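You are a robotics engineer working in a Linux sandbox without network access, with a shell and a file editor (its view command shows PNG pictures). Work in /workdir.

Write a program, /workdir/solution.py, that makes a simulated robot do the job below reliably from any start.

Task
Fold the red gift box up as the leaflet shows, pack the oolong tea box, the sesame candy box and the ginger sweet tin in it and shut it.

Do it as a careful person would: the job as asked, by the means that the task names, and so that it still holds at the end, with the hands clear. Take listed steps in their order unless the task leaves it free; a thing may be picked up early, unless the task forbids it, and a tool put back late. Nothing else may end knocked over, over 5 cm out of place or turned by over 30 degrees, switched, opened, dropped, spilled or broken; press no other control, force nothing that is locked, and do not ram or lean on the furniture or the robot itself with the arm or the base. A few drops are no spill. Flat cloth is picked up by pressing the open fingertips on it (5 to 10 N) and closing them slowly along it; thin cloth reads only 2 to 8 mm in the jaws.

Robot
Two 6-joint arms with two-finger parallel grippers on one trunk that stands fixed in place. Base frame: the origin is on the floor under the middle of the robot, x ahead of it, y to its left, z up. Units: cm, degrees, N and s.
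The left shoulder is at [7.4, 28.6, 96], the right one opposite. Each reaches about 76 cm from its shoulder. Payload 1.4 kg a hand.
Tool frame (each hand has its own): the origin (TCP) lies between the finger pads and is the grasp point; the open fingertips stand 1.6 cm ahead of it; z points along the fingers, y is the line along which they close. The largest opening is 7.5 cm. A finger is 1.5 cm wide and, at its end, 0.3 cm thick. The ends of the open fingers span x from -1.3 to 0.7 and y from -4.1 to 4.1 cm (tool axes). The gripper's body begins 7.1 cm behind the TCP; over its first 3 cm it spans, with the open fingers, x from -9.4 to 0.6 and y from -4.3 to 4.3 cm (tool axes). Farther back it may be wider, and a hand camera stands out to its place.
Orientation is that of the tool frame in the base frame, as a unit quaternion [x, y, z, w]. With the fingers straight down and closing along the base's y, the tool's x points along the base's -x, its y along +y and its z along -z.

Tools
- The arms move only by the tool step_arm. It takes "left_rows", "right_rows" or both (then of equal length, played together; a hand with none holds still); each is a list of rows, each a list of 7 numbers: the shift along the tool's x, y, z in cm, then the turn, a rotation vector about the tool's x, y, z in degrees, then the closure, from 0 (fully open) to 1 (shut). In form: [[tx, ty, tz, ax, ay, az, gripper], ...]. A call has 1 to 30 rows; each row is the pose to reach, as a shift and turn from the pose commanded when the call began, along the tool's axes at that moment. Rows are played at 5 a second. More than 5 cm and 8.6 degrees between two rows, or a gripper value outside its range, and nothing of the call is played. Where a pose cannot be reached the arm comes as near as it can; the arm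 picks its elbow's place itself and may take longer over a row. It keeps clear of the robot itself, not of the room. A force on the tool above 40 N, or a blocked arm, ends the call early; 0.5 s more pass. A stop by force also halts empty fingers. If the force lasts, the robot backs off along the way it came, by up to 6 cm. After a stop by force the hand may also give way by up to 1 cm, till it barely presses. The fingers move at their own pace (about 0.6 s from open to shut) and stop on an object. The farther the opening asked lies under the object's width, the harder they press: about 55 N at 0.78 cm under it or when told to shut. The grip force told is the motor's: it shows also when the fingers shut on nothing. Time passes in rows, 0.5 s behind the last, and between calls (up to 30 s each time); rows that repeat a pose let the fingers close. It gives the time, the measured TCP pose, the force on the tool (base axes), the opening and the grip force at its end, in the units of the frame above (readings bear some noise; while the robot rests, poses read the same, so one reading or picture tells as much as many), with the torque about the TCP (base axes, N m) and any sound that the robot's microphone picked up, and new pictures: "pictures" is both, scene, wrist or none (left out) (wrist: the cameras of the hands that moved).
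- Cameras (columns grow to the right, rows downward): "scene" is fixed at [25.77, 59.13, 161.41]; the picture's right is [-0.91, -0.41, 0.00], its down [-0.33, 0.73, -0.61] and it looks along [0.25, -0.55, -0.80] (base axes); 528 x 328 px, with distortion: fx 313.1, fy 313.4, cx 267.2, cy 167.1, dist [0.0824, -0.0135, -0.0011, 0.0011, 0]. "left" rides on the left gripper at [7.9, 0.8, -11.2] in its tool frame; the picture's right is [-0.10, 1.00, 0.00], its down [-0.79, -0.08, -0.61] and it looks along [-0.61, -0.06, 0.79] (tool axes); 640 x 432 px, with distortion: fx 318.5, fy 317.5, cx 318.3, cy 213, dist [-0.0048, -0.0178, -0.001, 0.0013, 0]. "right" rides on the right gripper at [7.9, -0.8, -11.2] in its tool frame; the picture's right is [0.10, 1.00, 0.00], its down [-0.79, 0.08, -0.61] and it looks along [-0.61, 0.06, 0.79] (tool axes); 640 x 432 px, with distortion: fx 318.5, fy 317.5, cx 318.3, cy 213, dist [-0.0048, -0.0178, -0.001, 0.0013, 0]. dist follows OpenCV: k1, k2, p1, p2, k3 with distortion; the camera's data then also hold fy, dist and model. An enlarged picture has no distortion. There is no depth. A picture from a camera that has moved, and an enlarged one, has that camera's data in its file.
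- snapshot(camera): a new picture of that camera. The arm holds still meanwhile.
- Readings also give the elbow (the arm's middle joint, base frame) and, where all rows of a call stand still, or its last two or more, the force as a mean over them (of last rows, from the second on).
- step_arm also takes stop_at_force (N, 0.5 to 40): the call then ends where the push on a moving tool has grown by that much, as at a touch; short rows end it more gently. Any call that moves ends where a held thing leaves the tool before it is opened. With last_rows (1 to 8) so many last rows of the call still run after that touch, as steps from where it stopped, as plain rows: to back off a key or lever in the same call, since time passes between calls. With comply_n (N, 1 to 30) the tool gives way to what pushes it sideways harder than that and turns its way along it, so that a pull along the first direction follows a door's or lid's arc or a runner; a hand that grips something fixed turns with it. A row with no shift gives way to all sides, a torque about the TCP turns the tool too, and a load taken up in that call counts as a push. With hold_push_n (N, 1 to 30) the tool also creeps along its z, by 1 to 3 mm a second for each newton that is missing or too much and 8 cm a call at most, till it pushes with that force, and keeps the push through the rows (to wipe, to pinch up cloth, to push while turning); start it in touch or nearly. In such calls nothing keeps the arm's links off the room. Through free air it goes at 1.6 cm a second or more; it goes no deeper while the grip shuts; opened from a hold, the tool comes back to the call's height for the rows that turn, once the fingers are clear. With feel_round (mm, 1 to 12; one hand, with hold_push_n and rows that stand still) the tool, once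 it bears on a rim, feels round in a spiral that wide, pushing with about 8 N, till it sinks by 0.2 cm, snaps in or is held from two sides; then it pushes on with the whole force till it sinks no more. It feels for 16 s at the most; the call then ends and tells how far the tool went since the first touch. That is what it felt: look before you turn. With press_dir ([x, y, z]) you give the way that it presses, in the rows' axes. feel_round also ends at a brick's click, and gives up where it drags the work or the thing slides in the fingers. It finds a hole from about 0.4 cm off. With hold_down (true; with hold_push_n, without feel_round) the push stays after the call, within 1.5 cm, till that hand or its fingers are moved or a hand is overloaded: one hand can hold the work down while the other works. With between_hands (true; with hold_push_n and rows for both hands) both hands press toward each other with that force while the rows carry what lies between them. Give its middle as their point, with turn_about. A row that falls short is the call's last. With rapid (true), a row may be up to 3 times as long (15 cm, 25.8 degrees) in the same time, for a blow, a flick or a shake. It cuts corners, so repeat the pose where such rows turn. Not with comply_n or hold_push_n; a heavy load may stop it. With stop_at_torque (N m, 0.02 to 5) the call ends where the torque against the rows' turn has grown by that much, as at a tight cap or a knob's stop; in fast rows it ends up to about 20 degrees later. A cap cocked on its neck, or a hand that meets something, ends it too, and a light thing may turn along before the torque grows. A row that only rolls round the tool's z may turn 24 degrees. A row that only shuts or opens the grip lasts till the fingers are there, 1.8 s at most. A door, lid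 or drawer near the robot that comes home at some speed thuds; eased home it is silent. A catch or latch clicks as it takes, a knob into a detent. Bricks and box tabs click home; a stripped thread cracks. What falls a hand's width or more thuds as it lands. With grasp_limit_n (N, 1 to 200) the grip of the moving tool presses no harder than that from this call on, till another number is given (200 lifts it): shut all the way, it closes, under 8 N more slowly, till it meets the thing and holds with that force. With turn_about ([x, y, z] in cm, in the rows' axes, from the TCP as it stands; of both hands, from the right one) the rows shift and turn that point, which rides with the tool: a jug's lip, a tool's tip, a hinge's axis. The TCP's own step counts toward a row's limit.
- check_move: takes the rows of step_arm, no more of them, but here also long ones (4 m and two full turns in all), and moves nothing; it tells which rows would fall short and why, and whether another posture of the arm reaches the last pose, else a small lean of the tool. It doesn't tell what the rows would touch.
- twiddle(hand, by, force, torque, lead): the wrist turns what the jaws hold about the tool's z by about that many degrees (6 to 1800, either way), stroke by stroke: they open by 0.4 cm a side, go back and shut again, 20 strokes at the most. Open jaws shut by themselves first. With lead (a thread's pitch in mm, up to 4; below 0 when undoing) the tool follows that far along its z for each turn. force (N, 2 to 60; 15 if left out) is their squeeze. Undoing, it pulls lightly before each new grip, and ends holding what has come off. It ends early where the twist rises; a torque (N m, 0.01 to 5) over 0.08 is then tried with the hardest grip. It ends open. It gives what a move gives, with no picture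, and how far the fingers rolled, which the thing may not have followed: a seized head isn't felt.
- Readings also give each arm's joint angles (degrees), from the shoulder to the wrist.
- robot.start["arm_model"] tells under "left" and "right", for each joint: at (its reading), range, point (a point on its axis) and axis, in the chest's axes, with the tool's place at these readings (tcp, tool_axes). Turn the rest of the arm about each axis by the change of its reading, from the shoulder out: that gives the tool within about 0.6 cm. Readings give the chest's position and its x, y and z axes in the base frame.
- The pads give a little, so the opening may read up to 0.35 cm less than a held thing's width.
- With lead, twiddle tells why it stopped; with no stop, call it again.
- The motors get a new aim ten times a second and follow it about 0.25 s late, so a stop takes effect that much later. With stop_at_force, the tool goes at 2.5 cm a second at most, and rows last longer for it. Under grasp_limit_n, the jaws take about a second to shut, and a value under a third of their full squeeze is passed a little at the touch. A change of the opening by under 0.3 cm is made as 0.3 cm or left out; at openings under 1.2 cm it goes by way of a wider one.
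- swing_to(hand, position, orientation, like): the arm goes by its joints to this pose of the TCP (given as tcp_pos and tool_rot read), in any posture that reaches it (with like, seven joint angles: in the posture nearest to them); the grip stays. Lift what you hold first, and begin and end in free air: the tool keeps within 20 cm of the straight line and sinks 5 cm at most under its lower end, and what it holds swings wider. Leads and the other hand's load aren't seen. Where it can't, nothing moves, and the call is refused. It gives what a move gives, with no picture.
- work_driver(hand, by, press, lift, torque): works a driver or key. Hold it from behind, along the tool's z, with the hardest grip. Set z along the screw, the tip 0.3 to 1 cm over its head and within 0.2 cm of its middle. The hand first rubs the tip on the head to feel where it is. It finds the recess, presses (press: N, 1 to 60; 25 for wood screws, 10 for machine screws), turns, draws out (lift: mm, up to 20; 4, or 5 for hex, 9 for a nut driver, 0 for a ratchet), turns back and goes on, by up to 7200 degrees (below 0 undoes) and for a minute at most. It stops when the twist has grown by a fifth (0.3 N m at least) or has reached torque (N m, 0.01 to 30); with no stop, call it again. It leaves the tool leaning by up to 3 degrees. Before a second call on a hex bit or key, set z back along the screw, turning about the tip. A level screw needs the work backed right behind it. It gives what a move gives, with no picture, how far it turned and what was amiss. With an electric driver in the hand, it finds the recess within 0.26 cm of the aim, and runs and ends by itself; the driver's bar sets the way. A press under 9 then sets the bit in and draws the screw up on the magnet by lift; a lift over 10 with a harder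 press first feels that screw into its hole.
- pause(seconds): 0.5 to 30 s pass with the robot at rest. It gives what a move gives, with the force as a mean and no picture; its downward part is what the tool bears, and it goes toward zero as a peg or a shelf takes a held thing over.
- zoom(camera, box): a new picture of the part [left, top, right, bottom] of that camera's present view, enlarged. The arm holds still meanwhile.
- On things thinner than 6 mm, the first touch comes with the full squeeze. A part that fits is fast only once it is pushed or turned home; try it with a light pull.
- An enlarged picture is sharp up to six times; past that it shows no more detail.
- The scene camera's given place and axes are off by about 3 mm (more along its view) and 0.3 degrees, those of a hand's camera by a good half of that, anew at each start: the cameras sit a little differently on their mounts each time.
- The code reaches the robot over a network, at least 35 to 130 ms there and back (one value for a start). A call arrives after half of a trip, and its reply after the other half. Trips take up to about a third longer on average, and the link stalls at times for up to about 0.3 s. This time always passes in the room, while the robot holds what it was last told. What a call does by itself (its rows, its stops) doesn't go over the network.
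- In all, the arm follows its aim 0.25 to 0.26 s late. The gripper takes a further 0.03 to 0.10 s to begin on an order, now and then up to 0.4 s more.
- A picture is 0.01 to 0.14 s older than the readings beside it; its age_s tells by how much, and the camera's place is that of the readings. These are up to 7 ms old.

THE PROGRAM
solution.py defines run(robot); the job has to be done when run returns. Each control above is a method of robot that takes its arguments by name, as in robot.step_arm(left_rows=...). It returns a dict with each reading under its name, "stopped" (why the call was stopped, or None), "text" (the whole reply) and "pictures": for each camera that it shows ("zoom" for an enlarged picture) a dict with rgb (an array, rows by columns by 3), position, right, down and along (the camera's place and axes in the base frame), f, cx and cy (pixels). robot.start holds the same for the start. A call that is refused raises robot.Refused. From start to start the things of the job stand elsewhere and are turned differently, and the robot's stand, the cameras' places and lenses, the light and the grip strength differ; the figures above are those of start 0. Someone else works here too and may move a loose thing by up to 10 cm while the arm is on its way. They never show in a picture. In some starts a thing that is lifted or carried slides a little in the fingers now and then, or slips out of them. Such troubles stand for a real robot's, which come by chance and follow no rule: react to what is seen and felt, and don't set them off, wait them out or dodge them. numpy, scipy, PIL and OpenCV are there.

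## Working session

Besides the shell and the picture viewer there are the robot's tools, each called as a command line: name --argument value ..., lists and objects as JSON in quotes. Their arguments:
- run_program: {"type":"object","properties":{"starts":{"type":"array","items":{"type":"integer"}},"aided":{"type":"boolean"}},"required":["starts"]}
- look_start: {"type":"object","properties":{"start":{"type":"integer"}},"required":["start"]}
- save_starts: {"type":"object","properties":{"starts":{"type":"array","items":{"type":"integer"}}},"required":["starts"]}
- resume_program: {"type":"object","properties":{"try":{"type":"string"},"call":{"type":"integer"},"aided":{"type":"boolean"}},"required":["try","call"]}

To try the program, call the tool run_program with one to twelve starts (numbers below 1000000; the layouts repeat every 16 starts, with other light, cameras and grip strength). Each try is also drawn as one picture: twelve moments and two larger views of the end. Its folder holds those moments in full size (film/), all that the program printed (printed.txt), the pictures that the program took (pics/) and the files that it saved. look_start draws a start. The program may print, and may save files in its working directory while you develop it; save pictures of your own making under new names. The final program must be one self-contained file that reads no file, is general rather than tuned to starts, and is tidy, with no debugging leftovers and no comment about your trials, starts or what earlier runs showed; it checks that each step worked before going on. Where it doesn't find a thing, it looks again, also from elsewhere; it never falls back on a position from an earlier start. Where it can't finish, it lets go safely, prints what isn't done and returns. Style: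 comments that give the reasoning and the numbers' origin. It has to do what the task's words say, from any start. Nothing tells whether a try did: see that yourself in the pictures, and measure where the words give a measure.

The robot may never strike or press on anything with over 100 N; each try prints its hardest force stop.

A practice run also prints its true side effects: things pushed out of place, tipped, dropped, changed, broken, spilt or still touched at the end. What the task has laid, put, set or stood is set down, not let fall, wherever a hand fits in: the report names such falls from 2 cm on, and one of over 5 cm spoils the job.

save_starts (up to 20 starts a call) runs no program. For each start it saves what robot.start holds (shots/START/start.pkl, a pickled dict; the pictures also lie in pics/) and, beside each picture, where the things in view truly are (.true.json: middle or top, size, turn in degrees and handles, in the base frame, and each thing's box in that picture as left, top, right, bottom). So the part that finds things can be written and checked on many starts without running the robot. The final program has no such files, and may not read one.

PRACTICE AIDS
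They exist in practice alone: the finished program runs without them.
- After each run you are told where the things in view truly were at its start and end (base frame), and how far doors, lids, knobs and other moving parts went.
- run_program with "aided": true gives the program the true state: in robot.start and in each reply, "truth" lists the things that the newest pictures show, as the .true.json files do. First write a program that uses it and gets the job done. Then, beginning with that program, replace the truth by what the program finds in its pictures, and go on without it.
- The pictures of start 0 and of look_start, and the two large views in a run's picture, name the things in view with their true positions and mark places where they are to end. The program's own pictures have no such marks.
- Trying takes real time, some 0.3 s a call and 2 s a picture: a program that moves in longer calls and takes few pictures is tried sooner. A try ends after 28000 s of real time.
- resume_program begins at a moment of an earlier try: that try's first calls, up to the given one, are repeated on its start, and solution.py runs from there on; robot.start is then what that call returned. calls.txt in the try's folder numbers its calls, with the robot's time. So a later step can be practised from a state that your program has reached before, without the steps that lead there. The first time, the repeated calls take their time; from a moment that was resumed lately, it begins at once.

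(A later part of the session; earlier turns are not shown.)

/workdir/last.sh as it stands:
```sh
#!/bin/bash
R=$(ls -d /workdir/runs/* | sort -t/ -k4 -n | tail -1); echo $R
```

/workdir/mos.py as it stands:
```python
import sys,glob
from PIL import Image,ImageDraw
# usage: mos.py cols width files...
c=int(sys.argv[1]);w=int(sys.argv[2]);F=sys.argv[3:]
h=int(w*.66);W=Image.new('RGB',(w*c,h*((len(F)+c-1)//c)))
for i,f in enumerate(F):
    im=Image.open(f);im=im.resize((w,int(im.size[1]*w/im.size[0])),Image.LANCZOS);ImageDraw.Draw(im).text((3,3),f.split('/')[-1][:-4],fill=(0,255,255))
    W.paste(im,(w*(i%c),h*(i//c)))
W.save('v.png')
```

```bash
cd /workdir; cat vis.py; cat f1.py f2.py f3.py f4.py e17.py
```

```text
# ---------------------------------------------------------------- the box
def both(P): return P+[(-x,y) for x,y in P[::-1] if x]
HALF=.15
PANELS={'floor':(None,None,None,both([(10.33,-6.4),(10.33,6.4)]),[]),
 'front wall':('floor',(0,-6.4),(-1,0,0),both([(10.1,-13.2),(10.1,-6.4)]),[[(1,-13.2),(10.1,-13.2)],[(-10.1,-13.2),(-1,-13.2)],[(-1,-13.2),(-.85,-12.65),(-.5,-12.3),(0,-12.17),(.5,-12.3),(.85,-12.65),(1,-13.2)]]),
 'back wall':('floor',(0,6.4),(1,0,0),both([(10.1,6.4),(10.1,13.25)]),[]),
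 'lid':('back wall',(0,13.25),(1,0,0),both([(9.3,13.25),(9.3,25.72)]),[]),
 'tuck flap':('lid',(0,25.72),(1,0,0),both([(8.85,25.72),(8.85,29.6),(8.67,30.52),(8.15,31.3),(7.37,31.82),(6.45,32.0)]),None)}
for s,n in((1,'right '),(-1,'left ')):
    m=lambda P:[(s*x,y) for x,y in P][::s];ax=(0,-s,0)
    ear=[(10,6.75),(15.7,6.75),(16.05,7.1),(16.05,11.42),(13.6,12.78),(10,13.03)]
    PANELS[n+'back ear']=('back wall',(s*10,0),ax,m(ear),None)
    PANELS[n+'front ear']=('front wall',(s*10,0),ax,m([(x,-y) for x,y in ear[::-1]]),None)
    PANELS[n+'outer wall']=('floor',(s*10.33,0),ax,m([(10.33,-6.55),(17.13,-6.55),(17.13,6.55),(10.33,6.55)]),[m([(10.33,-6.55),(17.13,-6.55)]),m([(17.13,6.55),(10.33,6.55)])])
    PANELS[n+'wall top']=(n+'outer wall',(s*17.13,0),ax,m([(17.13,-6.15),(17.8,-6.15),(17.8,6.15),(17.13,6.15)]),[])
    PANELS[n+'inner wall']=(n+'wall top',(s*17.8,0),ax,m([(17.8,-6.15),(24.55,-5.85),(24.55,5.85),(17.8,6.15)]),[m([(17.8,-6.15),(24.55,-5.85),(24.55,-4.7)]),m([(24.55,-2),(24.55,2)]),m([(24.55,4.7),(24.55,5.85),(17.8,6.15)])])
    PANELS[n+'lid wing']=('lid',(s*9.18,0),ax,m([(9.18,13.4),(10.7,13.8),(12.2,14.8),(13.8,16.7),(15.15,18.8),(15.15,23),(9.18,25.15)]),None)
SLOTS=[[(x-.25,y-1.32),(x-.25,y+1.32),(x+.25,y+1.32),(x+.25,y-1.32)] for x in(-9.67,9.67) for y in(-3.33,3.33)]
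NAMES=list(PANELS);HINGES=NAMES[1:]
def frames(ang):
    F={'floor':(np.eye(3),np.array([0,0,HALF]))}
    for k in HINGES:
        par,pt,ax=PANELS[k][:3];R0,t0=F[par];R=rot(ax,ang.get(k,0));p=np.array([*pt,0.]);F[k]=(R0@R,t0+R0@(p-R@p))
    return F
def outline_samples(step=.45):
    """points on the panels' borders: panel, place and outward normal in the flat blank, cut edge or crease"""
    out=[]
    for i,(k,(par,pt,ax,poly,cuts)) in enumerate(PANELS.items()):
        if cuts is None:
            j=next(j for j in range(len(poly)) if all(abs(np.cross([*np.subtract(poly[j-d],pt),0],ax)[2])<.01 for d in(0,1)))
            cuts=[poly[j:]+poly[:j]]
        cut=[(a,b) for c in cuts for a,b in zip(c,c[1:])]
        folds=[(a,b) for a,b in zip(poly,poly[1:]+poly[:1]) if (a,b) not in cut and np.hypot(*np.subtract(a,b))>3 and not(a[1]==b[1]<-13 or abs(a[0]+b[0])>49)]
        slots=[(a,b) for c in SLOTS for a,b in zip(c,c[1:]+c[:1])] if k=='floor' else []
        for segs,is_cut in((cut,1),(folds,0),(slots,2)):
            for a,b in segs:
                d=np.subtract(b,a);L=np.hypot(*d);n=max(1,int(L/step/(1 if is_cut else 2)))
                out+=[(i,*(a+d*(t+.5)/n),d[1]/L,-d[0]/L,is_cut) for t in range(n)]
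    return np.array(out)
SAMPLES=outline_samples();S_PANEL=SAMPLES[:,0].astype(int);S_CUT=SAMPLES[:,5]>0
def carried(k):return [k]+[x for c in HINGES if PANELS[c][0]==k for x in carried(c)]
MOVES={k:np.isin(S_PANEL,[NAMES.index(c) for c in carried(k)]) for k in HINGES}
POLY={k:np.array(v[3]) for k,v in PANELS.items()}
def ray_hits(F,eye,P):
    """for rays from eye through the points P: the ray parameter at which each panel is met, else inf"""
    out=np.full((len(NAMES),len(P)),np.inf)
    for i,k in enumerate(NAMES):
        R,t=F[k];e=(eye-t)@R;d=(P-eye)@R;s=-e[2]/np.where(np.abs(d[:,2])<1e-9,1e-9,d[:,2]);q=e[:2]+s[:,None]*d[:,:2]
        V=POLY[k];E=np.roll(V,-1,0)-V;N=np.c_[-E[:,1],E[:,0]]
        out[i]=np.where((q@N.T>=(V*N).sum(1)).all(1)&(s>0),s,np.inf)
    return out
def project(c,P):
    d=P-c['position'];z=np.maximum(d@c['along'],.5);x=d@c['right']/z;y=d@c['down']/z
    if c.get('dist') is not None:
        k1,k2,p1,p2,k3=c['dist'];r2=np.minimum(x*x+y*y,2.5);k=1+r2*(k1+r2*(k2+r2*k3))
        x,y=x*k+2*p1*x*y+p2*(r2+2*x*x),y*k+p1*(r2+2*y*y)+2*p2*x*y
    return np.stack([c['f']*x+c['cx'],(c.get('fy') or c['f'])*y+c['cy']],-1)
def sample(img,u):
    return cv2.remap(img,np.float32(u[...,0]),np.float32(u[...,1]),cv2.INTER_LINEAR,borderValue=0)
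class View:
    """A picture, its colour classes and the error of its camera's place (shift, turn about the pivot)."""
    def __init__(s,pic,pivot=None,err=None,sigma=(1.,3.),grey=None):
        s.pic=pic;s.pivot=np.array(pic['position'] if pivot is None else pivot,float)
        s.err=np.zeros(6) if err is None else np.array(err,float);s.err0=s.err.copy();s.sigma=np.repeat(sigma,3)
        f=cv2.GaussianBlur(pic['rgb'].astype(np.float32),(0,0),.6)+4
        if grey is None:grey=np.median(f[395:425,230:400].reshape(-1,3),0)
        s.grey=grey;f*=np.float32(np.mean(grey)/np.array(grey));r,g,b=cv2.split(f)
        s.a=np.log(r/g);s.b=np.log(g/b);s.r=r
        s.red=((s.a>.62)&(s.b<.2+.3*(s.a-.62)+.15)).astype(np.float32)
        s.pale=((s.a<.5)&(s.b>.16)&(g>38)).astype(np.float32)
        s.level=g-.42*r
    def cam(s):
        R=Rot.from_rotvec(np.radians(s.err[3:])).as_matrix();c=dict(s.pic)
        for k in('right','down','along'):c[k]=R@np.array(c[k])
        c['position']=s.pivot+s.err[:3]+R@(np.array(c['position'])-s.pivot);return c
class Box:
    def __init__(s,pose,ang=None):s.pose=np.array(pose,float);s.ang={k:0. for k in HINGES};s.ang.update(ang or {});s.z=74.
    def copy(s):return Box(s.pose,s.ang)
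    @property
    def R(s):return rot([0,0,1],s.pose[2])
    @property
    def c(s):return np.array([*s.pose[:2],s.z])
    def frames(s):
        R,c=s.R,s.c;return {k:(R@A,c+R@t) for k,(A,t) in frames(s.ang).items()}
def border(F,cam):
    """world points and outward normals of the border samples, on the face that the camera sees"""
    A=np.array([F[k][0] for k in NAMES])[S_PANEL];t=np.array([F[k][1] for k in NAMES])[S_PANEL]
    M=t+np.einsum('nij,nj->ni',A[:,:,:2],SAMPLES[:,1:3]);N=np.einsum('nij,nj->ni',A[:,:,:2],SAMPLES[:,3:5])
    up=A[:,:,2]*np.sign(((cam['position']-M)*A[:,:,2]).sum(1))[:,None]
    away=((cam['position']-M)*N).sum(1)<0
    return M+HALF*up,N,up
def visible(F,cam,shape):
    P,N,up=border(F,cam);eye=cam['position'];ray=eye-P;dist=np.linalg.norm(ray,axis=1);ray/=dist[:,None]
    u=project(cam,P);t=project(cam,P+.05*np.cross(up,N))-u;t/=np.linalg.norm(t,axis=1)[:,None]+1e-9
    n=np.c_[t[:,1],-t[:,0]];n*=np.sign(((project(cam,P+.05*N)-u)*n).sum(1))[:,None]
    ok=((P-eye)@cam['along']>4)&(u>4).all(1)&(u<np.array(shape[1::-1])-5).all(1)&((ray*up).sum(1)>.13)
    i=np.flatnonzero(ok);px=dist[i]/cam['f'];n3=n[i,:1]*cam['right']+n[i,1:]*cam['down']
    inner=ray_hits(F,eye,P[i]-2.5*px[:,None]*n3);inner[S_PANEL[i],np.arange(len(i))]=np.inf
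    side=2*HALF*np.abs((up[i]*n3).sum(1))*((ray[i]*N[i]).sum(1)>0)
    outer=ray_hits(F,eye,P[i]+(side+.1+2*px)[:,None]*n3).min(0)
    free=np.isinf(outer)|(SAMPLES[i,5]==2)&(outer>1)
    ok[i]=(inner.min(0)>1)&(free|S_CUT[i]&(side>1.5*px)&(outer>1))
    return np.flatnonzero(ok),P,u,n
def find_edges(v,u,n,reach):
    """along each normal, the nearest place where red card gives way to wood or to the pale cut edge"""
    s=np.arange(-reach-3,reach+3.01,.5);U=u[:,None]+n[:,None]*s[None,:,None]
    L,red,pale=(sample(x,U) for x in(v.level,v.red,v.pale))
    D=(L[:,7:-5]-L[:,5:-7])*((red[:,:-12]>.5)&(np.maximum(np.maximum(pale[:,12:],pale[:,10:-2]),pale[:,8:-4])>.5))
    s=s[6:-6];k=(np.minimum(D,25)*.9+D*.1).__mul__(1-.5*np.abs(s)/reach).argmax(1);j=np.arange(len(k))
    near=np.abs(s[None]-s[k][:,None])<=1.01;w=np.maximum(D,0)**2*near
    return (w*s).sum(1)/(w.sum(1)+1e-9),D[j,k]>5
def refine(box,views,free=(),pose_sigma=None,reaches=(24,16,10,6,4,3,3),ang_sigma=15.):
    """Gauss-Newton fit of camera errors, box pose and free hinges to the edges found"""
    free=list(free);x0=np.r_[box.pose,[box.ang[k] for k in free]];nb=3+len(free)
    sig=np.r_[pose_sigma or (1e-3,)*3,np.broadcast_to(ang_sigma,len(free)),np.concatenate([v.sigma for v in views])]
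    for reach in reaches:
        F=box.frames();J=[];r=[];info=[]
        for m,v in enumerate(views):
            cam=v.cam();i,P,u,n=visible(F,cam,v.red.shape)
            if not len(i):info.append((i,i,i,i));continue
            e,good=find_edges(v,u[i],n[i],reach);info.append((i,u[i],good,e));i=i[good];P=P[i]
            d=P-cam['position'];z=d@cam['along'];n3=n[i,:1]*cam['right']+n[i,1:]*cam['down']
            g=cam['f']/z[:,None]*(n3-((n3*d).sum(1)/z)[:,None]*cam['along']);rad=np.pi/180
            A=np.zeros((len(i),len(sig)));A[:,:2]=g[:,:2];A[:,2]=np.cross(P-box.c,g)[:,2]*rad
            for j,k in enumerate(free):
                par,pt,ax=PANELS[k][:3];R,t=F[par];A[:,3+j]=np.cross(P-t-R@[*pt,0],g)@(R@ax)*MOVES[k][i]*rad
            A[:,nb+6*m:nb+6*m+3]=-g;A[:,nb+6*m+3:nb+6*m+6]=-np.cross(P-v.pivot-v.err[:3],g)*rad
            w=np.where(S_CUT[i],1,.5)/np.hypot(1.5,.15*cam['f']/z);J.append(A*w[:,None]);r.append(e[good]*w)
        if not J:break
        J=np.vstack(J);r=np.concatenate(r)
        dev=np.r_[np.r_[box.pose,[box.ang[k] for k in free]]-x0,np.concatenate([v.err-v.err0 for v in views])];dx=np.zeros(len(sig))
        for scale in(reach/4,reach/7,reach/10):
            w=1/(1+((r-J@dx)/max(scale,.4))**2);H=J.T@(J*w[:,None])+np.diag(sig**-2.)
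            dx=np.linalg.solve(H,J.T@(w*r)-dev/sig**2)
        box.pose+=dx[:3]
        for j,k in enumerate(free):box.ang[k]+=dx[3+j]
        for m,v in enumerate(views):v.err+=dx[nb+6*m:nb+6*m+6];v.info=info[m]
    sd=np.sqrt(np.diag(np.linalg.inv(H))) if len(J) else sig
    for m,v in enumerate(views):v.sd=sd[nb+6*m:nb+6*m+6];v.info=info[m];v.hits=int((info[m][2]&(np.abs(info[m][3])<1.5)).sum()) if len(info[m][0]) else 0
    return dict(zip(free,sd[3:nb]))
def overlay(box,v):
    im=v.pic['rgb'].copy();i,u,good,e=v.info
    for q,g,x in zip(u,good,e):cv2.circle(im,tuple(np.round(q).astype(int)),1,(0,255,255) if g and abs(x)<1.5 else (0,0,255),-1)
    return im
def front_lift(b,X=-5):
    A=lambda:b.A('front wall')[0];h='right';RH=ori(280,40,180)
    b.fly(right=b.at([X,-14,6],ori(90,6,180),0),left=b.at([X,6,6],RH,1));b.look('left');b.look('right')
    b.do('left',b.at([X,3.5,2],RH,1),b.at([-5,3.5,.3],RH,1),v=2);b.do('left',b.at([-5,3.5,.3],RH,1,F=[0,-3,-22]),v=1,tag='hold')
    L=lambda y,z,F=None,g=0:b.at([X,y,z],RL,g,fing(RL,[0,1,0],g),F)
    tip=lambda:b.tip(h,fing(RL,[0,1,0],b.g[h]))
    for t,N,D in((8,12,6),(15,12,6),(28,10,4),(28,9,4)):
        RL=ori(90,t,180)
        b.do(h,L(-15,2),L(-14.2,.1),L(-14.2,.1,[0,0,-3]),v=1);b.look(h);z0=tip()[2]
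        b.do(h,L(-13.2,z0,[0,5,-3]),L(-13.2,z0,[0,N+2,-D]),v=.6);b.look(h);y0=tip()[1];log('t',t,A(),z0,tip())
        def arc(a):
            t=min(5,a/3);n=N*min(1,(70-a)/40)
            return L(y0+6.8-6.8*cos(a),z0+6.8*sin(a),[0,n*cos(a)+t*sin(a),-n*sin(a)+t*cos(a)])
        out=[]
        for a in [0,3,6,9,12,15,18,21,24,27,30,35,42,49,56]:
            b.do(h,arc(a),v=.3,pictures='wrist' if a%6==0 else None);a%6 or out.append(A())
            if tip()[2]>3.8 or tip()[1]>y0+3:break
        log(out)
        if tip()[2]>3.7 and tip()[1]<y0+3.5:break
        b.do(h,L(-15,tip()[2]),L(-16,3),v=1,pictures='wrist');b.ang()
    RL=ori(90,30,180);b.do(h,L(-11.5,3.5,[0,4,1]),L(-9.5,3.8,[0,5,1]),v=1,pictures='wrist');log(A(),tip())
    b.do(h,L(-13,2,g=0),L(-19,2,g=0),L(-17,2,g=1),L(-17,1,g=1),v=1);b.look(h);log(A(),tip())
def front_press(b,X=-3):
    h='right';a0=b.A('front wall')[0]
    W=lambda a,F=0,r=5.3:b.at(on_panel(b,'front wall',[np.interp(a,[0,120],[X,X]),-6.4-r,-.45],{'front wall':a}),ori(72,np.interp(a,[30,70],[48,35]),190),1,F=[0,F*sin(a)*(1 if F<8 else .8),F*cos(a)])
    RH=ori(277,48,180);b.do('left',b.at([-5,3.5,.4],ori(280,40,180),1),b.at([X,5.5,2],RH,1),v=1.5);b.look('left');b.do('left',b.at([X,5.5,.3],RH,1),b.at([X,5.5,.3],RH,1,F=[0,-3,-18]),v=1.5)
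    b.do(h,W(8,0,9));b.look(h);b.do(h,W(max(8,a0-15),0,5.8));b.track(h,*[W(x,6) for x in np.arange(a0,138,12)],v=1.5);b.snap(h);b.ang()
    press_wall(b,h,'front',W);b.do(h,W(60,0,12));b.do('left',b.at([X,5.5,.5],RH,1),b.at([X,12,6],RH,1),v=2);b.guess({'front wall':90});b.snap('scene');b.ang('end')
def lid_edge(a,s=0,bend=1.):
    """point on the tuck flap s cm from its edge, with the give of the two outer creases"""
    k=bend*min(1,a/16);R,t=frames({'back wall':a,'lid':13*k,'tuck flap':4*k})['tuck flap'];return R@[0,32-s,-.15]+t,a+17*k
def back_lift(b,X=-5):
    h='left';RH=RY(-18)@ori(90,27,180);HP=[X,.2,.3];RL=ori(270,10,180);off=fing(RL,[0,-1,0]);L=lambda y,z,F=None:b.at([X,y,z],RL,0,off,F)
    b.fly(left=L(30,10),right=b.at([X,-3,11],RH,1));b.look('left',tag='l');b.look('right',tag='r')
    b.do('right',b.at([X,0,7],RH,1),b.at([X,.4,2],RH,1),b.at(HP,RH,1),v=2);b.do('right',b.at(HP,RH,1,F=[0,2,-20]),v=1,tag='hold')
    b.do(h,L(33.2,2),L(33,.1),L(33,.1,[0,0,-3]),v=1.5);b.look(h,tag='land');z0=b.tip(h,off)[2]
    b.do(h,L(32,z0,[0,-4,-3]),L(32,z0,[0,-7,-3]),v=.6);b.look(h,tag='push');log(b.tip(h,off),b.force(h))
    y0=b.tip(h,off)[1];rep=lambda t:log(t,b.A('back wall','lid','tuck flap'),b.tip(h,off),b.force(h).round(0))
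    def E(a,N):
        e=lid_edge(a)[0];d=V(0,6.4,0)-e;d/=np.linalg.norm(d);e+=d*min(a/100,.2);R=RY(-min(a,25)*.6)@ori(270,np.interp(a,[0,20],[10,18]),180)
        return b.at(e+[X,0,z0],R,0,off,N*d+min(1.5,a/4)*V(0,-sin(a),cos(a)))
    for A in((0,1,2,3,5),(8,12,16),(20,24)):
        b.do(h,*[E(a,6) for a in A],v=.4 if A[0]<5 else 1,pictures='both');rep(A[-1])
    b.wait(2);b.do(h,E(16,2),E(8,1),L(35,3),v=1.5,pictures='both');rep('set');b.look(h,tag='set')
def press_wall(b,h,which,W,goal=148):
    """W(a,F): goal on the wall's outer face"""
    A=lambda:b.A(which+' wall','left %s ear'%which,'right %s ear'%which);F=17;b.relax(h)
    for i in range(7):
        b.do(h,W(goal-4,F),v=1);b.wait(1);b.snap(h);a=A();log('  press',F,a,b.tip(h),b.force(h).round(0))
        if a[0]>=goal-2 or b.dry and F>15:break
        F+=2
    b.wait(10);b.snap(h)
    if A()[0]>=goal:b.do(h,W(goal-4,F-4),v=1)
    b.wait(20);b.snap(h);log('  held',A())
    b.do(h,W(goal-6,6),*[W(x,0) for x in np.arange(goal-10,70,-10)],v=1.5,pictures='both');log('  free',A())
def back_turn(b,X=-4):
    h='left';O=V(0,0,0);rep=lambda t:log(t,b.A('back wall','lid','tuck flap'),b.tip(h,O),b.force(h).round(0),b.trim[h].round(0),b.r[h+'_width'])
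    def P(t,r,g=1,N=0,T=0):
        R=RX(max(t+4,34)-90)@RY(-np.interp(t,[5,80],[35,30]))@DOWN;d=V(0,cos(t),sin(t))
        return b.at(V(X,6.4,.15)+r*d,R,g,O,N*d+T*V(0,-sin(t),cos(t)))
    def U(y,z,g):R=P(0,0).R;R=b.box.R.T@R;return b.at([X+.6,y,z],R,g,fing(R,[0,-1,0],g))
    e=on_panel(b,'tuck flap',[0,32,0]);b.do(h,U(e[1]+2.5,2,.3),v=2);b.look(h,tag='under');b.track(h,U(e[1]+1.5,.8,.3),U(e[1]-2.2,.8,.3),v=1.5)
    b.do(h,P(11,24.3,.3),v=1);b.do(h,P(12,24.3,.6),P(12,24.3),P(12,24.3),grasp_limit_n=40,pictures='wrist');rep('pinched')
    r=np.hypot(*(b.tip(h,O)[1:]-[6.4,.15]))
    for A in((16,22,28),(34,40,46),(56,68,80),(92,100,105)):
        b.track(h,*[P(t,r,1,np.interp(t,[16,22,46,70],[3,7,7,3]),1.5) for t in A],v=2,along=V(0,cos(A[1]),sin(A[1])));b.snap('scene');rep(A[-1])
    b.wait(20);b.relax(h);b.do(h,*[P(t,r,1,1) for t in(95,80,68,60)],v=2);b.do(h,P(60,r,.3),P(58,31,.3),v=2,pictures='scene');rep('free')
def back_press(b,X=-5):
    h='left';a0=b.A('back wall')[0]
    def W(a,F=0,T=0,r=5.5):return b.at(on_panel(b,'back wall',[X,6.4+r,-.45],{'back wall':a}),RY(-10)@ori(280,np.interp(a,[60,90,125],[58,45,30]),190),1,F=[0,-F*sin(a)*(1 if F<8 else .8)-T*cos(a),F*cos(a)-T*sin(a)])
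    RH=RY(-18)@ori(90,27,180);b.do('right',b.at([X,.2,.6],RH,1),b.at([X,-.8,5],RH,1),b.at([X,-3,10],RH,1),v=2);RH=ori(88,52,180)
    w=W(a0-14);w.p=w.p+b.box.R@V(-2,6,3);b.fly(left=w,right=b.at([X,-10,3],RH,1));b.look(h,tag='press');b.look('right',tag='stop')
    b.track('right',b.at([X,-8,1.5],RH,1),b.at([X,-7.3,.6],RH,1),v=1.5);b.do('right',b.at([X,-7.2,0],RH,1,F=[0,1,-14]),v=1,tag='backstop');b.do(h,W(a0-14),v=2)
    for A in(np.arange(a0,80,8),(88,100,112),(124,134)):
        b.track(h,*[W(x,np.interp(x,[a0,a0+35],[2,6]),np.interp(x,[a0,a0+35,130],[2,7,3])) for x in A],v=1.5);b.snap('scene');b.ang();log(b.tip(h),b.tip('right'))
    press_wall(b,h,'back',W);w=W(70);w.p=w.p+b.box.R@V(0,6,5);b.do(h,w);b.do('right',b.at([X,-7.5,.6],RH,1),b.at([X,-12,6],RH,1));b.guess({'back wall':90,'lid':7});b.snap('scene');b.ang('end')
def on_panel(b,name,flat,ang={}):
    R,t=frames({**b.box.ang,**ang})[name];return R@np.array(flat,float)+t
def hold(b,h,tip,R,N=18):
    b.fly(**{h:b.at(V(*tip[:2],10)-R[:,2]*3,R,1)});b.look(h)
    b.do(h,b.at(V(*tip[:2],2),R,1),b.at(V(*tip[:2],.3),R,1),v=2);b.do(h,b.at(V(*tip[:2],.3),R,1,F=[0,0,-N]),v=1)
def unhold(b,h):
    p,R=b.pose(h);b.do(h,Goal(p+[0,0,.3],R),v=1);b.do(h,Goal(p+[0,0,12],R))
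def ear_goal(b,h,which,e,F=0,up=0,r=None):
    s=-SIDES[h];f=-1 if which=='front' else 1;name='%s %s ear'%(h,which);I=lambda x,y:np.interp(e,x,y)
    if f<0:R=ori(90+s*I([20,100],[55,80]),34,270+70*s);r=r or I([20,70],[5,4.5]);z=4.2
    else:R=ori(90+s*I([30,80,143],[73,48,20]),I([-20,15,143],[54,62,60]),270-s*I([0,45],[5,30]));r=r or I([0,30],[4.5,4.8]);z=I([70,120],[3,4.0])
    n=frames({**b.box.ang,name:e})[name][0][:,2]
    return b.at(on_panel(b,name,[s*(10+r),f*(6.4+z),-.6],{name:e})+up*(-R[:,2]),R,1,F=F*n)
def ear(b,h,which):
    name='%s %s ear'%(h,which);b.skip=[name];G=lambda *a,**k:ear_goal(b,h,which,*a,**k)
    e0=b.A(name)[0];rep=lambda e:log('  ear',e,b.A(name,which+' wall'),b.tip(h),b.trim[h].round(0))
    if which=='front':b.fly(**{h:G(e0-15,up=6)});b.look(h,tag=name);b.do(h,G(e0-19,up=3),G(e0-20),v=2)
    else:b.fly(**{h:G(e0-22,r=9)});b.look(h,tag=name);b.do(h,G(e0-30,r=7),G(e0-35),v=2)
    for A in(np.arange(e0-5,25,12),(35,50,65),(80,95,110),(122,133,141)):
        b.track(h,*[G(x,1.5) for x in A],v=1.5);b.snap(h);rep(A[-1])
    e=141
    for i in range(3):
        got=b.A(name)[0]
        if got<90 and not b.dry:b.zoom([0,0,4],16);raise SystemExit
        if got>140 or b.dry:break
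        e+=min(15,144-got);b.track(h,G(e,1.5),v=1);b.snap(h);rep(e)
    b.wait(25);b.relax(h);b.do(h,*[G(x) for x in np.arange(e-12,60,-12)],G(60),v=1.5);b.do(h,G(60,up=7),pictures='both');b.guess({name:88});log(name,b.A(name,which+' wall'));b.sync();b.skip=[]
class Grip:
    def __init__(s,b,h,X=6.5):
        s.b,s.h,s.X=b,h,X;s.a=a=b.A('front wall')[0];b.skip=['front wall'];s.box=b.sync().copy()
        b.fly(**{h:s.at(a,12,.4)});b.look(h,tag='grip');s.box=b.box.copy();b.do(h,s.at(a,9,.4),s.at(a,4.8,.4),v=2);b.do(h,s.at(a),s.at(a),grasp_limit_n=45,tag='grip')
    def at(s,a,r=4.8,g=1,F=None,up=0):
        k=-SIDES[s.h];R=s.box.R@RX(90-a)@RY(k*25)@ori(0,0,90-90*k)
        return Goal(s.box.c+s.box.R@V(k*s.X,-6.4-r*cos(a),.15+up+r*sin(a)),R,g,None if F is None else s.box.R@V(*F))
    def carry(s,*poses):
        b=s.b;b.skip=NAMES
        for goal in poses:
            p0=s.box.pose.copy();n=int(max(abs(goal[2]-p0[2])/5,np.hypot(*(goal[:2]-p0[:2]))/2))+1;G=[]
            for t in np.arange(1,n+1)/n:s.box.pose=p0+(goal-p0)*t;G.append(s.at(s.a,up=.15))
            b.do(s.h,*G,v=1.5,w=4)
        b.box.pose=s.box.pose.copy()
    def press(s,a=81):s.b.do(s.h,s.at(a,F=[0,0,-10]),v=1,pictures='scene');s.b.guess({'front wall':a});s.b.ang('held')
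    def release(s):
        b,o=s.b,s.h;b.skip=['front wall'];b.track(o,s.at(86,F=[0,0,-5]),s.at(91,F=[0,0,-5]),v=1);b.relax(o);b.do(o,s.at(89));b.do(o,*[s.at(89,g=.4)]*2)
        b.do(o,s.at(85,12,.4),v=2,pictures='scene');b.guess({'front wall':88});b.ang('released')
def ears(b,h,*poses):
    g=Grip(b,OTHER[h]);g.carry(*poses);g.press();ear(b,h,'back');ear(b,h,'front');b.park(h);return g
def upright(b,h,which):
    s=-SIDES[h];name=which+' wall';b.skip=NAMES;a0=b.A(name)[0];f=-1 if which=='front' else 1;O=V(0,0,.6);ear='%s %s ear'%(h,which)
    R=RX(25 if f>0 else 20)@RY(10*s)@ori(0,0,270)
    G=lambda a,g,up=0,F=None:b.at(on_panel(b,ear,[s*14.3,f*10.4,0],{name:a})-up*R[:,2],R,g,O,F)
    b.fly(**{h:G(a0,.4,7)});b.look(h,tag=name);b.do(h,G(a0,.4),v=2);b.do(h,G(a0,1),grasp_limit_n=8)
    b.track(h,G((a0+92)/2,1),G(91,1,F=[0,-f,-2]),G(93,1,F=[0,-2*f,-4]),v=1);b.snap('scene');a1=b.A(name)
    b.do(h,G(92,1),v=1);b.do(h,G(92,.4),G(92,.4),pictures='both');a2=b.A(name);b.relax(h);b.do(h,G(90,.4,7),pictures='both');log('upright',which,a0,a1,a2,b.A(name,ear));b.sync()
def side_names(h):return [h+x for x in(' outer wall',' wall top',' inner wall')]
def side_pt(b,h,a,p,r,z=-.15):
    n=side_names(h);t=min(p/2,13)+max(0,p-103);return on_panel(b,n[2],[-SIDES[h]*(17.8+r),0,z],dict(zip(n,(a,t,p-t))))
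def side_hold(b,h):
    s=-SIDES[h];hold(b,OTHER[h],[-2.5*s,.2],ori(90-30*s,37+2*s,270),20)
def side_lift(b,h):
    s=-SIDES[h];n=side_names(h);b.skip=NAMES;RL=ori(90+90*s,10,270);off=fing(RL,[-s,0,0]);Y=-2;L=lambda x,z,F=(0,0):b.at([s*x,Y,z],RL,0,off,[-s*F[0],0,F[1]])
    rep=lambda t:log(t,b.A(*n),b.tip(h,off),b.force(h).round(0),b.trim[h].round(1))
    b.fly(**{h:L(26,7)});b.look(h,tag='side');b.do(h,L(25.8,2),L(25.6,.1),L(25.6,.1,(0,-3)),v=1.5);b.look(h);z0=b.tip(h,off)[2]
    b.do(h,L(24.55,z0,(4,-3)),L(24.55,z0,(9,-3)),v=.6);b.look(h);rep('pushed')
    def E(c,N):
        d=V(-s*cos(c),0,-sin(c));R=RX(min(c/3,15))@ori(90+90*s,np.interp(c,[0,60],[10,15]),270)
        return b.at(V(s*17.45,Y,z0)-7.0*d,R,0,off,N*d+min(3,c/5)*V(-s*sin(c),0,cos(c)))
    b.do(h,*[E(a,9) for a in(0,2,4,7,10,15)],v=.4)
    for A in((20,25,30),(35,40,45),(50,55,58)):
        b.track(h,*[E(a,8) for a in A],v=.6,along=True);b.snap(h);rep(A[-1])
    b.wait(3);b.relax(h);b.do(h,E(50,3),E(40,0),L(27,4),L(29,5),v=1.5,pictures='wrist');rep('set');b.look(h)
    if sum(b.A(*n))<10 and not b.dry:b.dump();raise SystemExit
def side_roll(b,h):
    s=-SIDES[h];n=side_names(h);a0,t0,i0=b.A(*n);p0=t0+i0;b.skip=NAMES;r=4.6
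    def G(a,p,g=1,F=(0,0),dr=0,dn=0,dx=0):
        c=a+p;R=RX(np.interp(c,[40,140],[15,33]))@ori(90+90*s,np.interp(c,[35,75,105,140,175,230],[58,50,35,20,0,-5]),270)
        P=side_pt(b,h,a,p,r+dr,-.25-dn)+[dx*s,-2,0];P[2]=max(P[2],.7)
        return b.at(P,R,g,fing(R,[s,0,0],g),[s*F[0],0,F[1]])
    rep=lambda t:log(t,b.A(*n),b.A('front wall','back wall',h+' front ear',h+' back ear'),b.tip(h,fing(b.box.R.T@b.pose(h)[1],[s,0,0],b.g[h])),b.trim[h].round(0),b.r[h+'_width'])
    b.do(h,*[G(a0,p0,dr=6,dn=1.5)]*4,v=2);b.look(h,tag='roll');b.track(h,G(a0,p0,dr=3.5,dn=1.8),G(a0,p0,dr=1,dn=1.5),v=1.5);p1=p0+10;b.snap(h);rep('in')
    b.track(h,G(a0+5,p0+10,dr=1),G(15,45,dr=.5),G(25,50),G(37,55),G(50,60),v=1.5);b.snap(h);rep('rise')
    b.do(h,*[G(50,60,g) for g in(.8,.6,.4,.2,0)],v=1);b.track(h,G(62,62,0),G(74,65,0),G(85,68,0),v=1.5);b.snap(h);rep('up')
    if b.A(n[0])[0]<60 and not b.dry:b.dump();raise SystemExit
    for P in((80,92),(102,112),(120,128),(136,145)):
        b.track(h,*[G(89,p,0) for p in P],v=.7,w=4);b.snap(h);rep(P[-1])
    b.zoom([5*s,0,4],12);b.save('rolled')
    x=s*side_pt(b,h,90,145,r,-.25)[0];R=RX(33)@ori(0,0,270);z=side_pt(b,h,90,145,r)[2]
    for w,xo,dz in((5.5,x+5.5,0),(10.55-x,10.55,0),(2.4,10.55,-.4),(1.6,10.55,-.6),(1,10.55,-.6),(0,10.1,-.6)):
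        b.track(h,*[b.at([s*(xo-w/2),-2,z+dz],R,1-w/7.5)]*2,v=.7,grasp_limit_n=40);b.snap(h);rep('w %.1f'%w)
    b.relax(h);b.do(h,*[b.at([s*9.5,-2,z],R,.5)]*2);b.do(h,b.at([s*9.5,-6,12],R,.5),pictures='both');b.ang('side')
def run(robot):
    b=load(robot,'049_start15/back');b.park('right')
    ears(b,'right',V(46,22,-15),V(46,22,-88),V(44,22,-88)).release();b.park('left');b.save('rears')
    g=ears(b,'left',V(47.5,22,-73));g.carry(V(43,22,-88));g.release();b.park('right');b.save('lears')
    side_hold(b,'right');upright(b,'right','back');b.save('upright')
    side_lift(b,'right');b.guess({'right inner wall':28});b.save('sidelift');side_roll(b,'right');b.zoom([5,0,4],14);b.save('side');b.dump()
```

```bash
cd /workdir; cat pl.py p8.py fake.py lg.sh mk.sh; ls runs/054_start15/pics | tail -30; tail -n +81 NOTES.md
```

```text
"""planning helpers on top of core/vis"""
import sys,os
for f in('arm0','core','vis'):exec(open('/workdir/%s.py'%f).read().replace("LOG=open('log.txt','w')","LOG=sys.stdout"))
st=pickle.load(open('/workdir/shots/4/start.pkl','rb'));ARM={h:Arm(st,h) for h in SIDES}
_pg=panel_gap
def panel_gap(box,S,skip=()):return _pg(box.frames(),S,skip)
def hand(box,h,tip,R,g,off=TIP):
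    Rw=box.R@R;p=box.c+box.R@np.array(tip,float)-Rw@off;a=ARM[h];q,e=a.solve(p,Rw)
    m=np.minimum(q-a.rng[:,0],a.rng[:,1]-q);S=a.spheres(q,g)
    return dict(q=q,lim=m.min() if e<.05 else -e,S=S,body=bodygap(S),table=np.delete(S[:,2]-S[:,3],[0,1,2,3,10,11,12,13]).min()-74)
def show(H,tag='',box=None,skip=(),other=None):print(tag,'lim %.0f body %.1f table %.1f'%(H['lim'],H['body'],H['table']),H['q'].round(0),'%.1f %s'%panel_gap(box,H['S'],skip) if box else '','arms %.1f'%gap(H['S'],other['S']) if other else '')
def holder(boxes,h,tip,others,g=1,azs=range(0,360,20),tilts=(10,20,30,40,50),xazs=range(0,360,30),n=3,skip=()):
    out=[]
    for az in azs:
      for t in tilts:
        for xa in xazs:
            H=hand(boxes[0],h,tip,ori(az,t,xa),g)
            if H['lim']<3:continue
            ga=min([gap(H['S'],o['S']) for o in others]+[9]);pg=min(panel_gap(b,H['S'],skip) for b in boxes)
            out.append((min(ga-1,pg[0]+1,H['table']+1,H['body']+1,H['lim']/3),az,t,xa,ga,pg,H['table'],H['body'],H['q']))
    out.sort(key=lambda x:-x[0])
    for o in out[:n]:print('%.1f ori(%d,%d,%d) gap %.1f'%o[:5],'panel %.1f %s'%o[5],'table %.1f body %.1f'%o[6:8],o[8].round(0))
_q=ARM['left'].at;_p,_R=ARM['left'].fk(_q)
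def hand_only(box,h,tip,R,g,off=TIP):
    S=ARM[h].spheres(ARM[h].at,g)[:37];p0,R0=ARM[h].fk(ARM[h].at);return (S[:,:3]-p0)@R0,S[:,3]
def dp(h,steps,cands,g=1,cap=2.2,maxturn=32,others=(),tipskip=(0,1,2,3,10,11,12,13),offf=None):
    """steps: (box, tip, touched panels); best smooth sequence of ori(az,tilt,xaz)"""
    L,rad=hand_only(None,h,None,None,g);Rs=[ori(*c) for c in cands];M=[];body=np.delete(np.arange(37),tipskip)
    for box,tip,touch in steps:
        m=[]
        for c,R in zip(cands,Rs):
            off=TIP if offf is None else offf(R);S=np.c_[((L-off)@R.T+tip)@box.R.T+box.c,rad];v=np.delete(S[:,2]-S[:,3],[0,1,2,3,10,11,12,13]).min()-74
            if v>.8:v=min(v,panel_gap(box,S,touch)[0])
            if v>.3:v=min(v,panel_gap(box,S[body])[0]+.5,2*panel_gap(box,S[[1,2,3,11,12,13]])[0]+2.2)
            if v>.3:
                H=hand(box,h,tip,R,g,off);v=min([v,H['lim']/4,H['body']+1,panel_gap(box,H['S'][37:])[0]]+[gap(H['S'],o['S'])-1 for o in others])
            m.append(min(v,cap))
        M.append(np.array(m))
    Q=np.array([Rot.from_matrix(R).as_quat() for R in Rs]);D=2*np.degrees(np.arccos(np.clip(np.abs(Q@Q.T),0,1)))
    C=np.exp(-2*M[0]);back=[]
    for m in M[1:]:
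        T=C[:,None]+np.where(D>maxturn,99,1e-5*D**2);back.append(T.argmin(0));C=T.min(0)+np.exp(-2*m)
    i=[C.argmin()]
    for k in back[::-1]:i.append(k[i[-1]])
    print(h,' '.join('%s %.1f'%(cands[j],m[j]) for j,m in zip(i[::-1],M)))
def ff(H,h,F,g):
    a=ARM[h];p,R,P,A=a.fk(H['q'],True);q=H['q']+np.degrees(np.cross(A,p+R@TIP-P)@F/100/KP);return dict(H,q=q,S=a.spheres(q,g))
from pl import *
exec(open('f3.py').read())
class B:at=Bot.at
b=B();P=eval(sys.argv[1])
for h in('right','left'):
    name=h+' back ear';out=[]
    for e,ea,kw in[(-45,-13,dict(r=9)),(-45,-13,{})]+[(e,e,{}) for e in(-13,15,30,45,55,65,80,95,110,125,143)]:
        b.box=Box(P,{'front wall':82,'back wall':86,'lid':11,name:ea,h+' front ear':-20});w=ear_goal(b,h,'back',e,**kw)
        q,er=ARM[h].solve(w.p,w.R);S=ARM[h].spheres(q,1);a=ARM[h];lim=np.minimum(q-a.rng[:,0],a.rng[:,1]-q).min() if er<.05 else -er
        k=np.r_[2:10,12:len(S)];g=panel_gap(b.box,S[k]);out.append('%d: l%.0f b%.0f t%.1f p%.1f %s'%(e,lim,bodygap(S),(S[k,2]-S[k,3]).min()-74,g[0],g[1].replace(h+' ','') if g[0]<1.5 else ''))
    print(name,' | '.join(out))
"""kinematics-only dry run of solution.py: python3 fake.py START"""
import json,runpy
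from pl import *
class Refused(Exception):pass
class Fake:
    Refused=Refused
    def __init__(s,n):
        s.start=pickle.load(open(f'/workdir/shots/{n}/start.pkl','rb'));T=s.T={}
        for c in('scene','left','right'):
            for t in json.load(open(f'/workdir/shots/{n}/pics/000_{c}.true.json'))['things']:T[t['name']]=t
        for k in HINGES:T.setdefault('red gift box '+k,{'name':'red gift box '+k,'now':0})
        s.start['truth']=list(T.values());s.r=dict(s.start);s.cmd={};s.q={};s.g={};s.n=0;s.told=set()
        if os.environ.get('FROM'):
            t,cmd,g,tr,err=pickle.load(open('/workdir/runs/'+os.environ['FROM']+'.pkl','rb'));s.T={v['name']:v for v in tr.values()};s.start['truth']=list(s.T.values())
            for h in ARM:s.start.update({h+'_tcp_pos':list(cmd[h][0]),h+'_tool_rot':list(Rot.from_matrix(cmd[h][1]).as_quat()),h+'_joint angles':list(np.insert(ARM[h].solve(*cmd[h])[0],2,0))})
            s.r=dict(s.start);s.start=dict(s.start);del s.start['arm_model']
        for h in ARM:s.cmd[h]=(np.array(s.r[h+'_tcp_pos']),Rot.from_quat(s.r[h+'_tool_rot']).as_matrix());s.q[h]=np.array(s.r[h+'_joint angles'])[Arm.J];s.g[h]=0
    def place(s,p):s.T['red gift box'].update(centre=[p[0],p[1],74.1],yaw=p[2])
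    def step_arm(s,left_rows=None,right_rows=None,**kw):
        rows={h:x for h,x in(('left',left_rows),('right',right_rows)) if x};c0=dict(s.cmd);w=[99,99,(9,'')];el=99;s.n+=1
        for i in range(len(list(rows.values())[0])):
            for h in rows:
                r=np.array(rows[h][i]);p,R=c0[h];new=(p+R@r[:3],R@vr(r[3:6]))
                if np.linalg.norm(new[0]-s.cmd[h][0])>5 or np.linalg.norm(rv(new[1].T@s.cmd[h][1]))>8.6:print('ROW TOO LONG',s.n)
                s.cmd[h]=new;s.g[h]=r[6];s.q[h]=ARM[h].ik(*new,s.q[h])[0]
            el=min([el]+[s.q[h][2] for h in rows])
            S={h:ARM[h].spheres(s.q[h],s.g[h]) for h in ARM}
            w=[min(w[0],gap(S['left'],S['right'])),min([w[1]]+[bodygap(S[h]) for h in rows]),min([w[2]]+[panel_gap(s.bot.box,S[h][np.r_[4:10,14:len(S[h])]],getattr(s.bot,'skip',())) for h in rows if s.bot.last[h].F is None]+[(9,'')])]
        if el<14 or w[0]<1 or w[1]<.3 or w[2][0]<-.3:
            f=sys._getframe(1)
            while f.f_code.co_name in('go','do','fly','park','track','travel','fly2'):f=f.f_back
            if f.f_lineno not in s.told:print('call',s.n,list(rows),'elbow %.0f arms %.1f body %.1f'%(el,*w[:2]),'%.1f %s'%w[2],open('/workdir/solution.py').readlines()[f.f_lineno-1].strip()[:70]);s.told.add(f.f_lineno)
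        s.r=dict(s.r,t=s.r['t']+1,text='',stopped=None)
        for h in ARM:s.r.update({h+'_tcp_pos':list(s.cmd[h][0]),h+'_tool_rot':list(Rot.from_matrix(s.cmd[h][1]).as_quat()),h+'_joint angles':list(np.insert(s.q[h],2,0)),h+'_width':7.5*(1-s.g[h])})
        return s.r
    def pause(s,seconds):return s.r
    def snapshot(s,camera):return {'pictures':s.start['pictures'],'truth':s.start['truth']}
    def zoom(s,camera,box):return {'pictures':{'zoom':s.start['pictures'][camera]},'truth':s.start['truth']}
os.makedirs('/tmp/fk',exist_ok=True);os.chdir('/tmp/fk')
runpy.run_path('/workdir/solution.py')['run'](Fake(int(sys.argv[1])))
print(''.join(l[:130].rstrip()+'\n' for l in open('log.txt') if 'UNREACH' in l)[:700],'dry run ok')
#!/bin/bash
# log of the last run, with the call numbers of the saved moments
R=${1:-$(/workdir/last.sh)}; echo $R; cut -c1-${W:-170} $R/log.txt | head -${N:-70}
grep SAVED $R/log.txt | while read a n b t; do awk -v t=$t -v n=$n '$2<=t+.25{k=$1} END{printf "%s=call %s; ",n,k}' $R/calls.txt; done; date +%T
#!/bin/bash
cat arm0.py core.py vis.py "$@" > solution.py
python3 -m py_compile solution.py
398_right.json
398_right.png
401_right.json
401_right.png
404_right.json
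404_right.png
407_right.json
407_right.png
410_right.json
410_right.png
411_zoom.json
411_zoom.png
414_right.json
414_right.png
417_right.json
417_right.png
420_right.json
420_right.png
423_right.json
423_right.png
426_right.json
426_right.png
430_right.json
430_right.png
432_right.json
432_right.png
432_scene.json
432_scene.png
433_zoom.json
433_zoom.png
```

```bash
cd /workdir; P=runs/054_start15/pics; python3 mos.py 2 560 $P/411_zoom.png $P/410_right.png $P/423_right.png $P/433_zoom.png; N=200 ./lg.sh runs/054_start15 | grep -v "  reg" | tail -32
```

```text
  ear 110 [111, 83] [-9.15 -2.95  4.74] [ 0.  1. -1. -0.  1.  0.]
  ear 141 [142, 82] [-6.96 -3.81  4.53] [ 0. -0. -0. -1.  1. -0.]
left front ear [86, 82]
   BOX released 548.0 [44.0, 21.9, 74.1] -89.0 0 Lbackear=87 Lfrontear=86 back=72 front=88 lid=11 Rbackear=86 tuckflap=3 Rfrontear=88
SAVED lears t 554.0
upright back 72 [76] [76] [76, 86]
SAVED upright t 581.1
pushed [0, 0, 0] [24.7  -1.8   0.26] [8. 1. 3.] [0. 0. 0. 0. 0. 0.]
30 [0, 15, 15] [23.96 -1.9   3.78] [5. 7. 2.] [-0.  -0.7  1.2 -0.7 -0.7  0.1]
45 [3, 18, 50] [19.95 -1.81  5.12] [0. 2. 1.] [ 0.8  2.4 -2.5  4.1  2.6  0.9]
58 [1, 17, 54] [19.97 -1.87  4.89] [ 6. -1.  0.] [ 0.8  2.2 -2.3  5.6  1.9  0.8]
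set [0, 6, 29] [28.88 -2.11  4.64] [-1.  3. -1.] [0. 0. 0. 0. 0. 0.]
SAVED sidelift t 607.0
in [0, 6, 29] [88, 76, 88, 86] [23.51 -2.27  2.15] [-0.  0. -1.  0. -0. -0.] 0.0
rise [44, 16, 55] [88, 76, 88, 86] [13.54 -1.79 10.89] [ 0. -0. -0. -1. -0.  0.] 0.0
up [78, 16, 67] [88, 76, 88, 86] [ 6.43 -1.96 10.3 ] [0. 0. 0. 0. 1. 0.] 7.46
92 [80, 16, 91] [88, 76, 89, 87] [ 5.63 -1.92  7.82] [-0.  1.  0.  0.  1.  0.] 7.44
112 [88, 14, 93] [88, 77, 89, 100] [ 5.02 -1.78  7.18] [-0.  1.  1.  1.  0. -0.] 7.46
128 [90, 14, 95] [88, 78, 90, 105] [ 4.83 -1.77  6.73] [-1.  2.  2.  2.  1. -0.] 7.46
145 [90, 13, 98] [88, 78, 95, 103] [ 5.09 -1.85  6.3 ] [-2.  2.  2.  4.  2. -1.] 7.46
SAVED rolled t 632.0
w 5.5 [90, 10, 104] [88, 79, 94, 100] [ 5.29 -1.73  5.99] [-2.  2.  2.  4.  3. -2.] 5.57
w 3.6 [90, 39, 125] [88, 82, 90, 90] [ 8.17 -1.53  2.5 ] [-1.  2.  2.  4.  2. -1.] 3.62
w 2.4 [90, 48, 123] [88, 82, 90, 90] [ 8.87 -1.72  2.12] [-0.  0.  2.  5.  0. -1.] 2.4
w 1.6 [90, 52, 123] [87, 82, 90, 90] [ 9.17 -2.17  2.47] [-0. -1.  1.  5.  0. -2.] 1.61
  STOP  stopped in row 1 (right hand): the held thing left the tool; the commanded pose is now the measured one
  STOP  stopped in row 5 (right hand): the held thing left the tool; the commanded pose is now the measured one
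w 1.0 [90, 59, 120] [87, 82, 90, 90] [10.72 -2.93  2.7 ] [-0. -1.  0.  4.  1. -1.] 1.01
w 0.0 [90, 59, 121] [87, 82, 90, 90] [11.09 -2.81  3.08] [-0.  0. -1.  0.  1. -1.] 0.84
   BOX side 648.9 [43.3, 22.3, 74.1] -94.0 0 Lbackear=87 Lfrontear=69 back=82 front=87 ~lid=10 Router=52 Rbackear=86 ~tuckflap=3 Rfrontear=88 Rwalltop=32 Rinner=71
SAVED side t 648.9
rears=call 239; lears=call 302; upright=call 317; sidelift=call 339; rolled=call 368; side=call 389; 15:38:45
```

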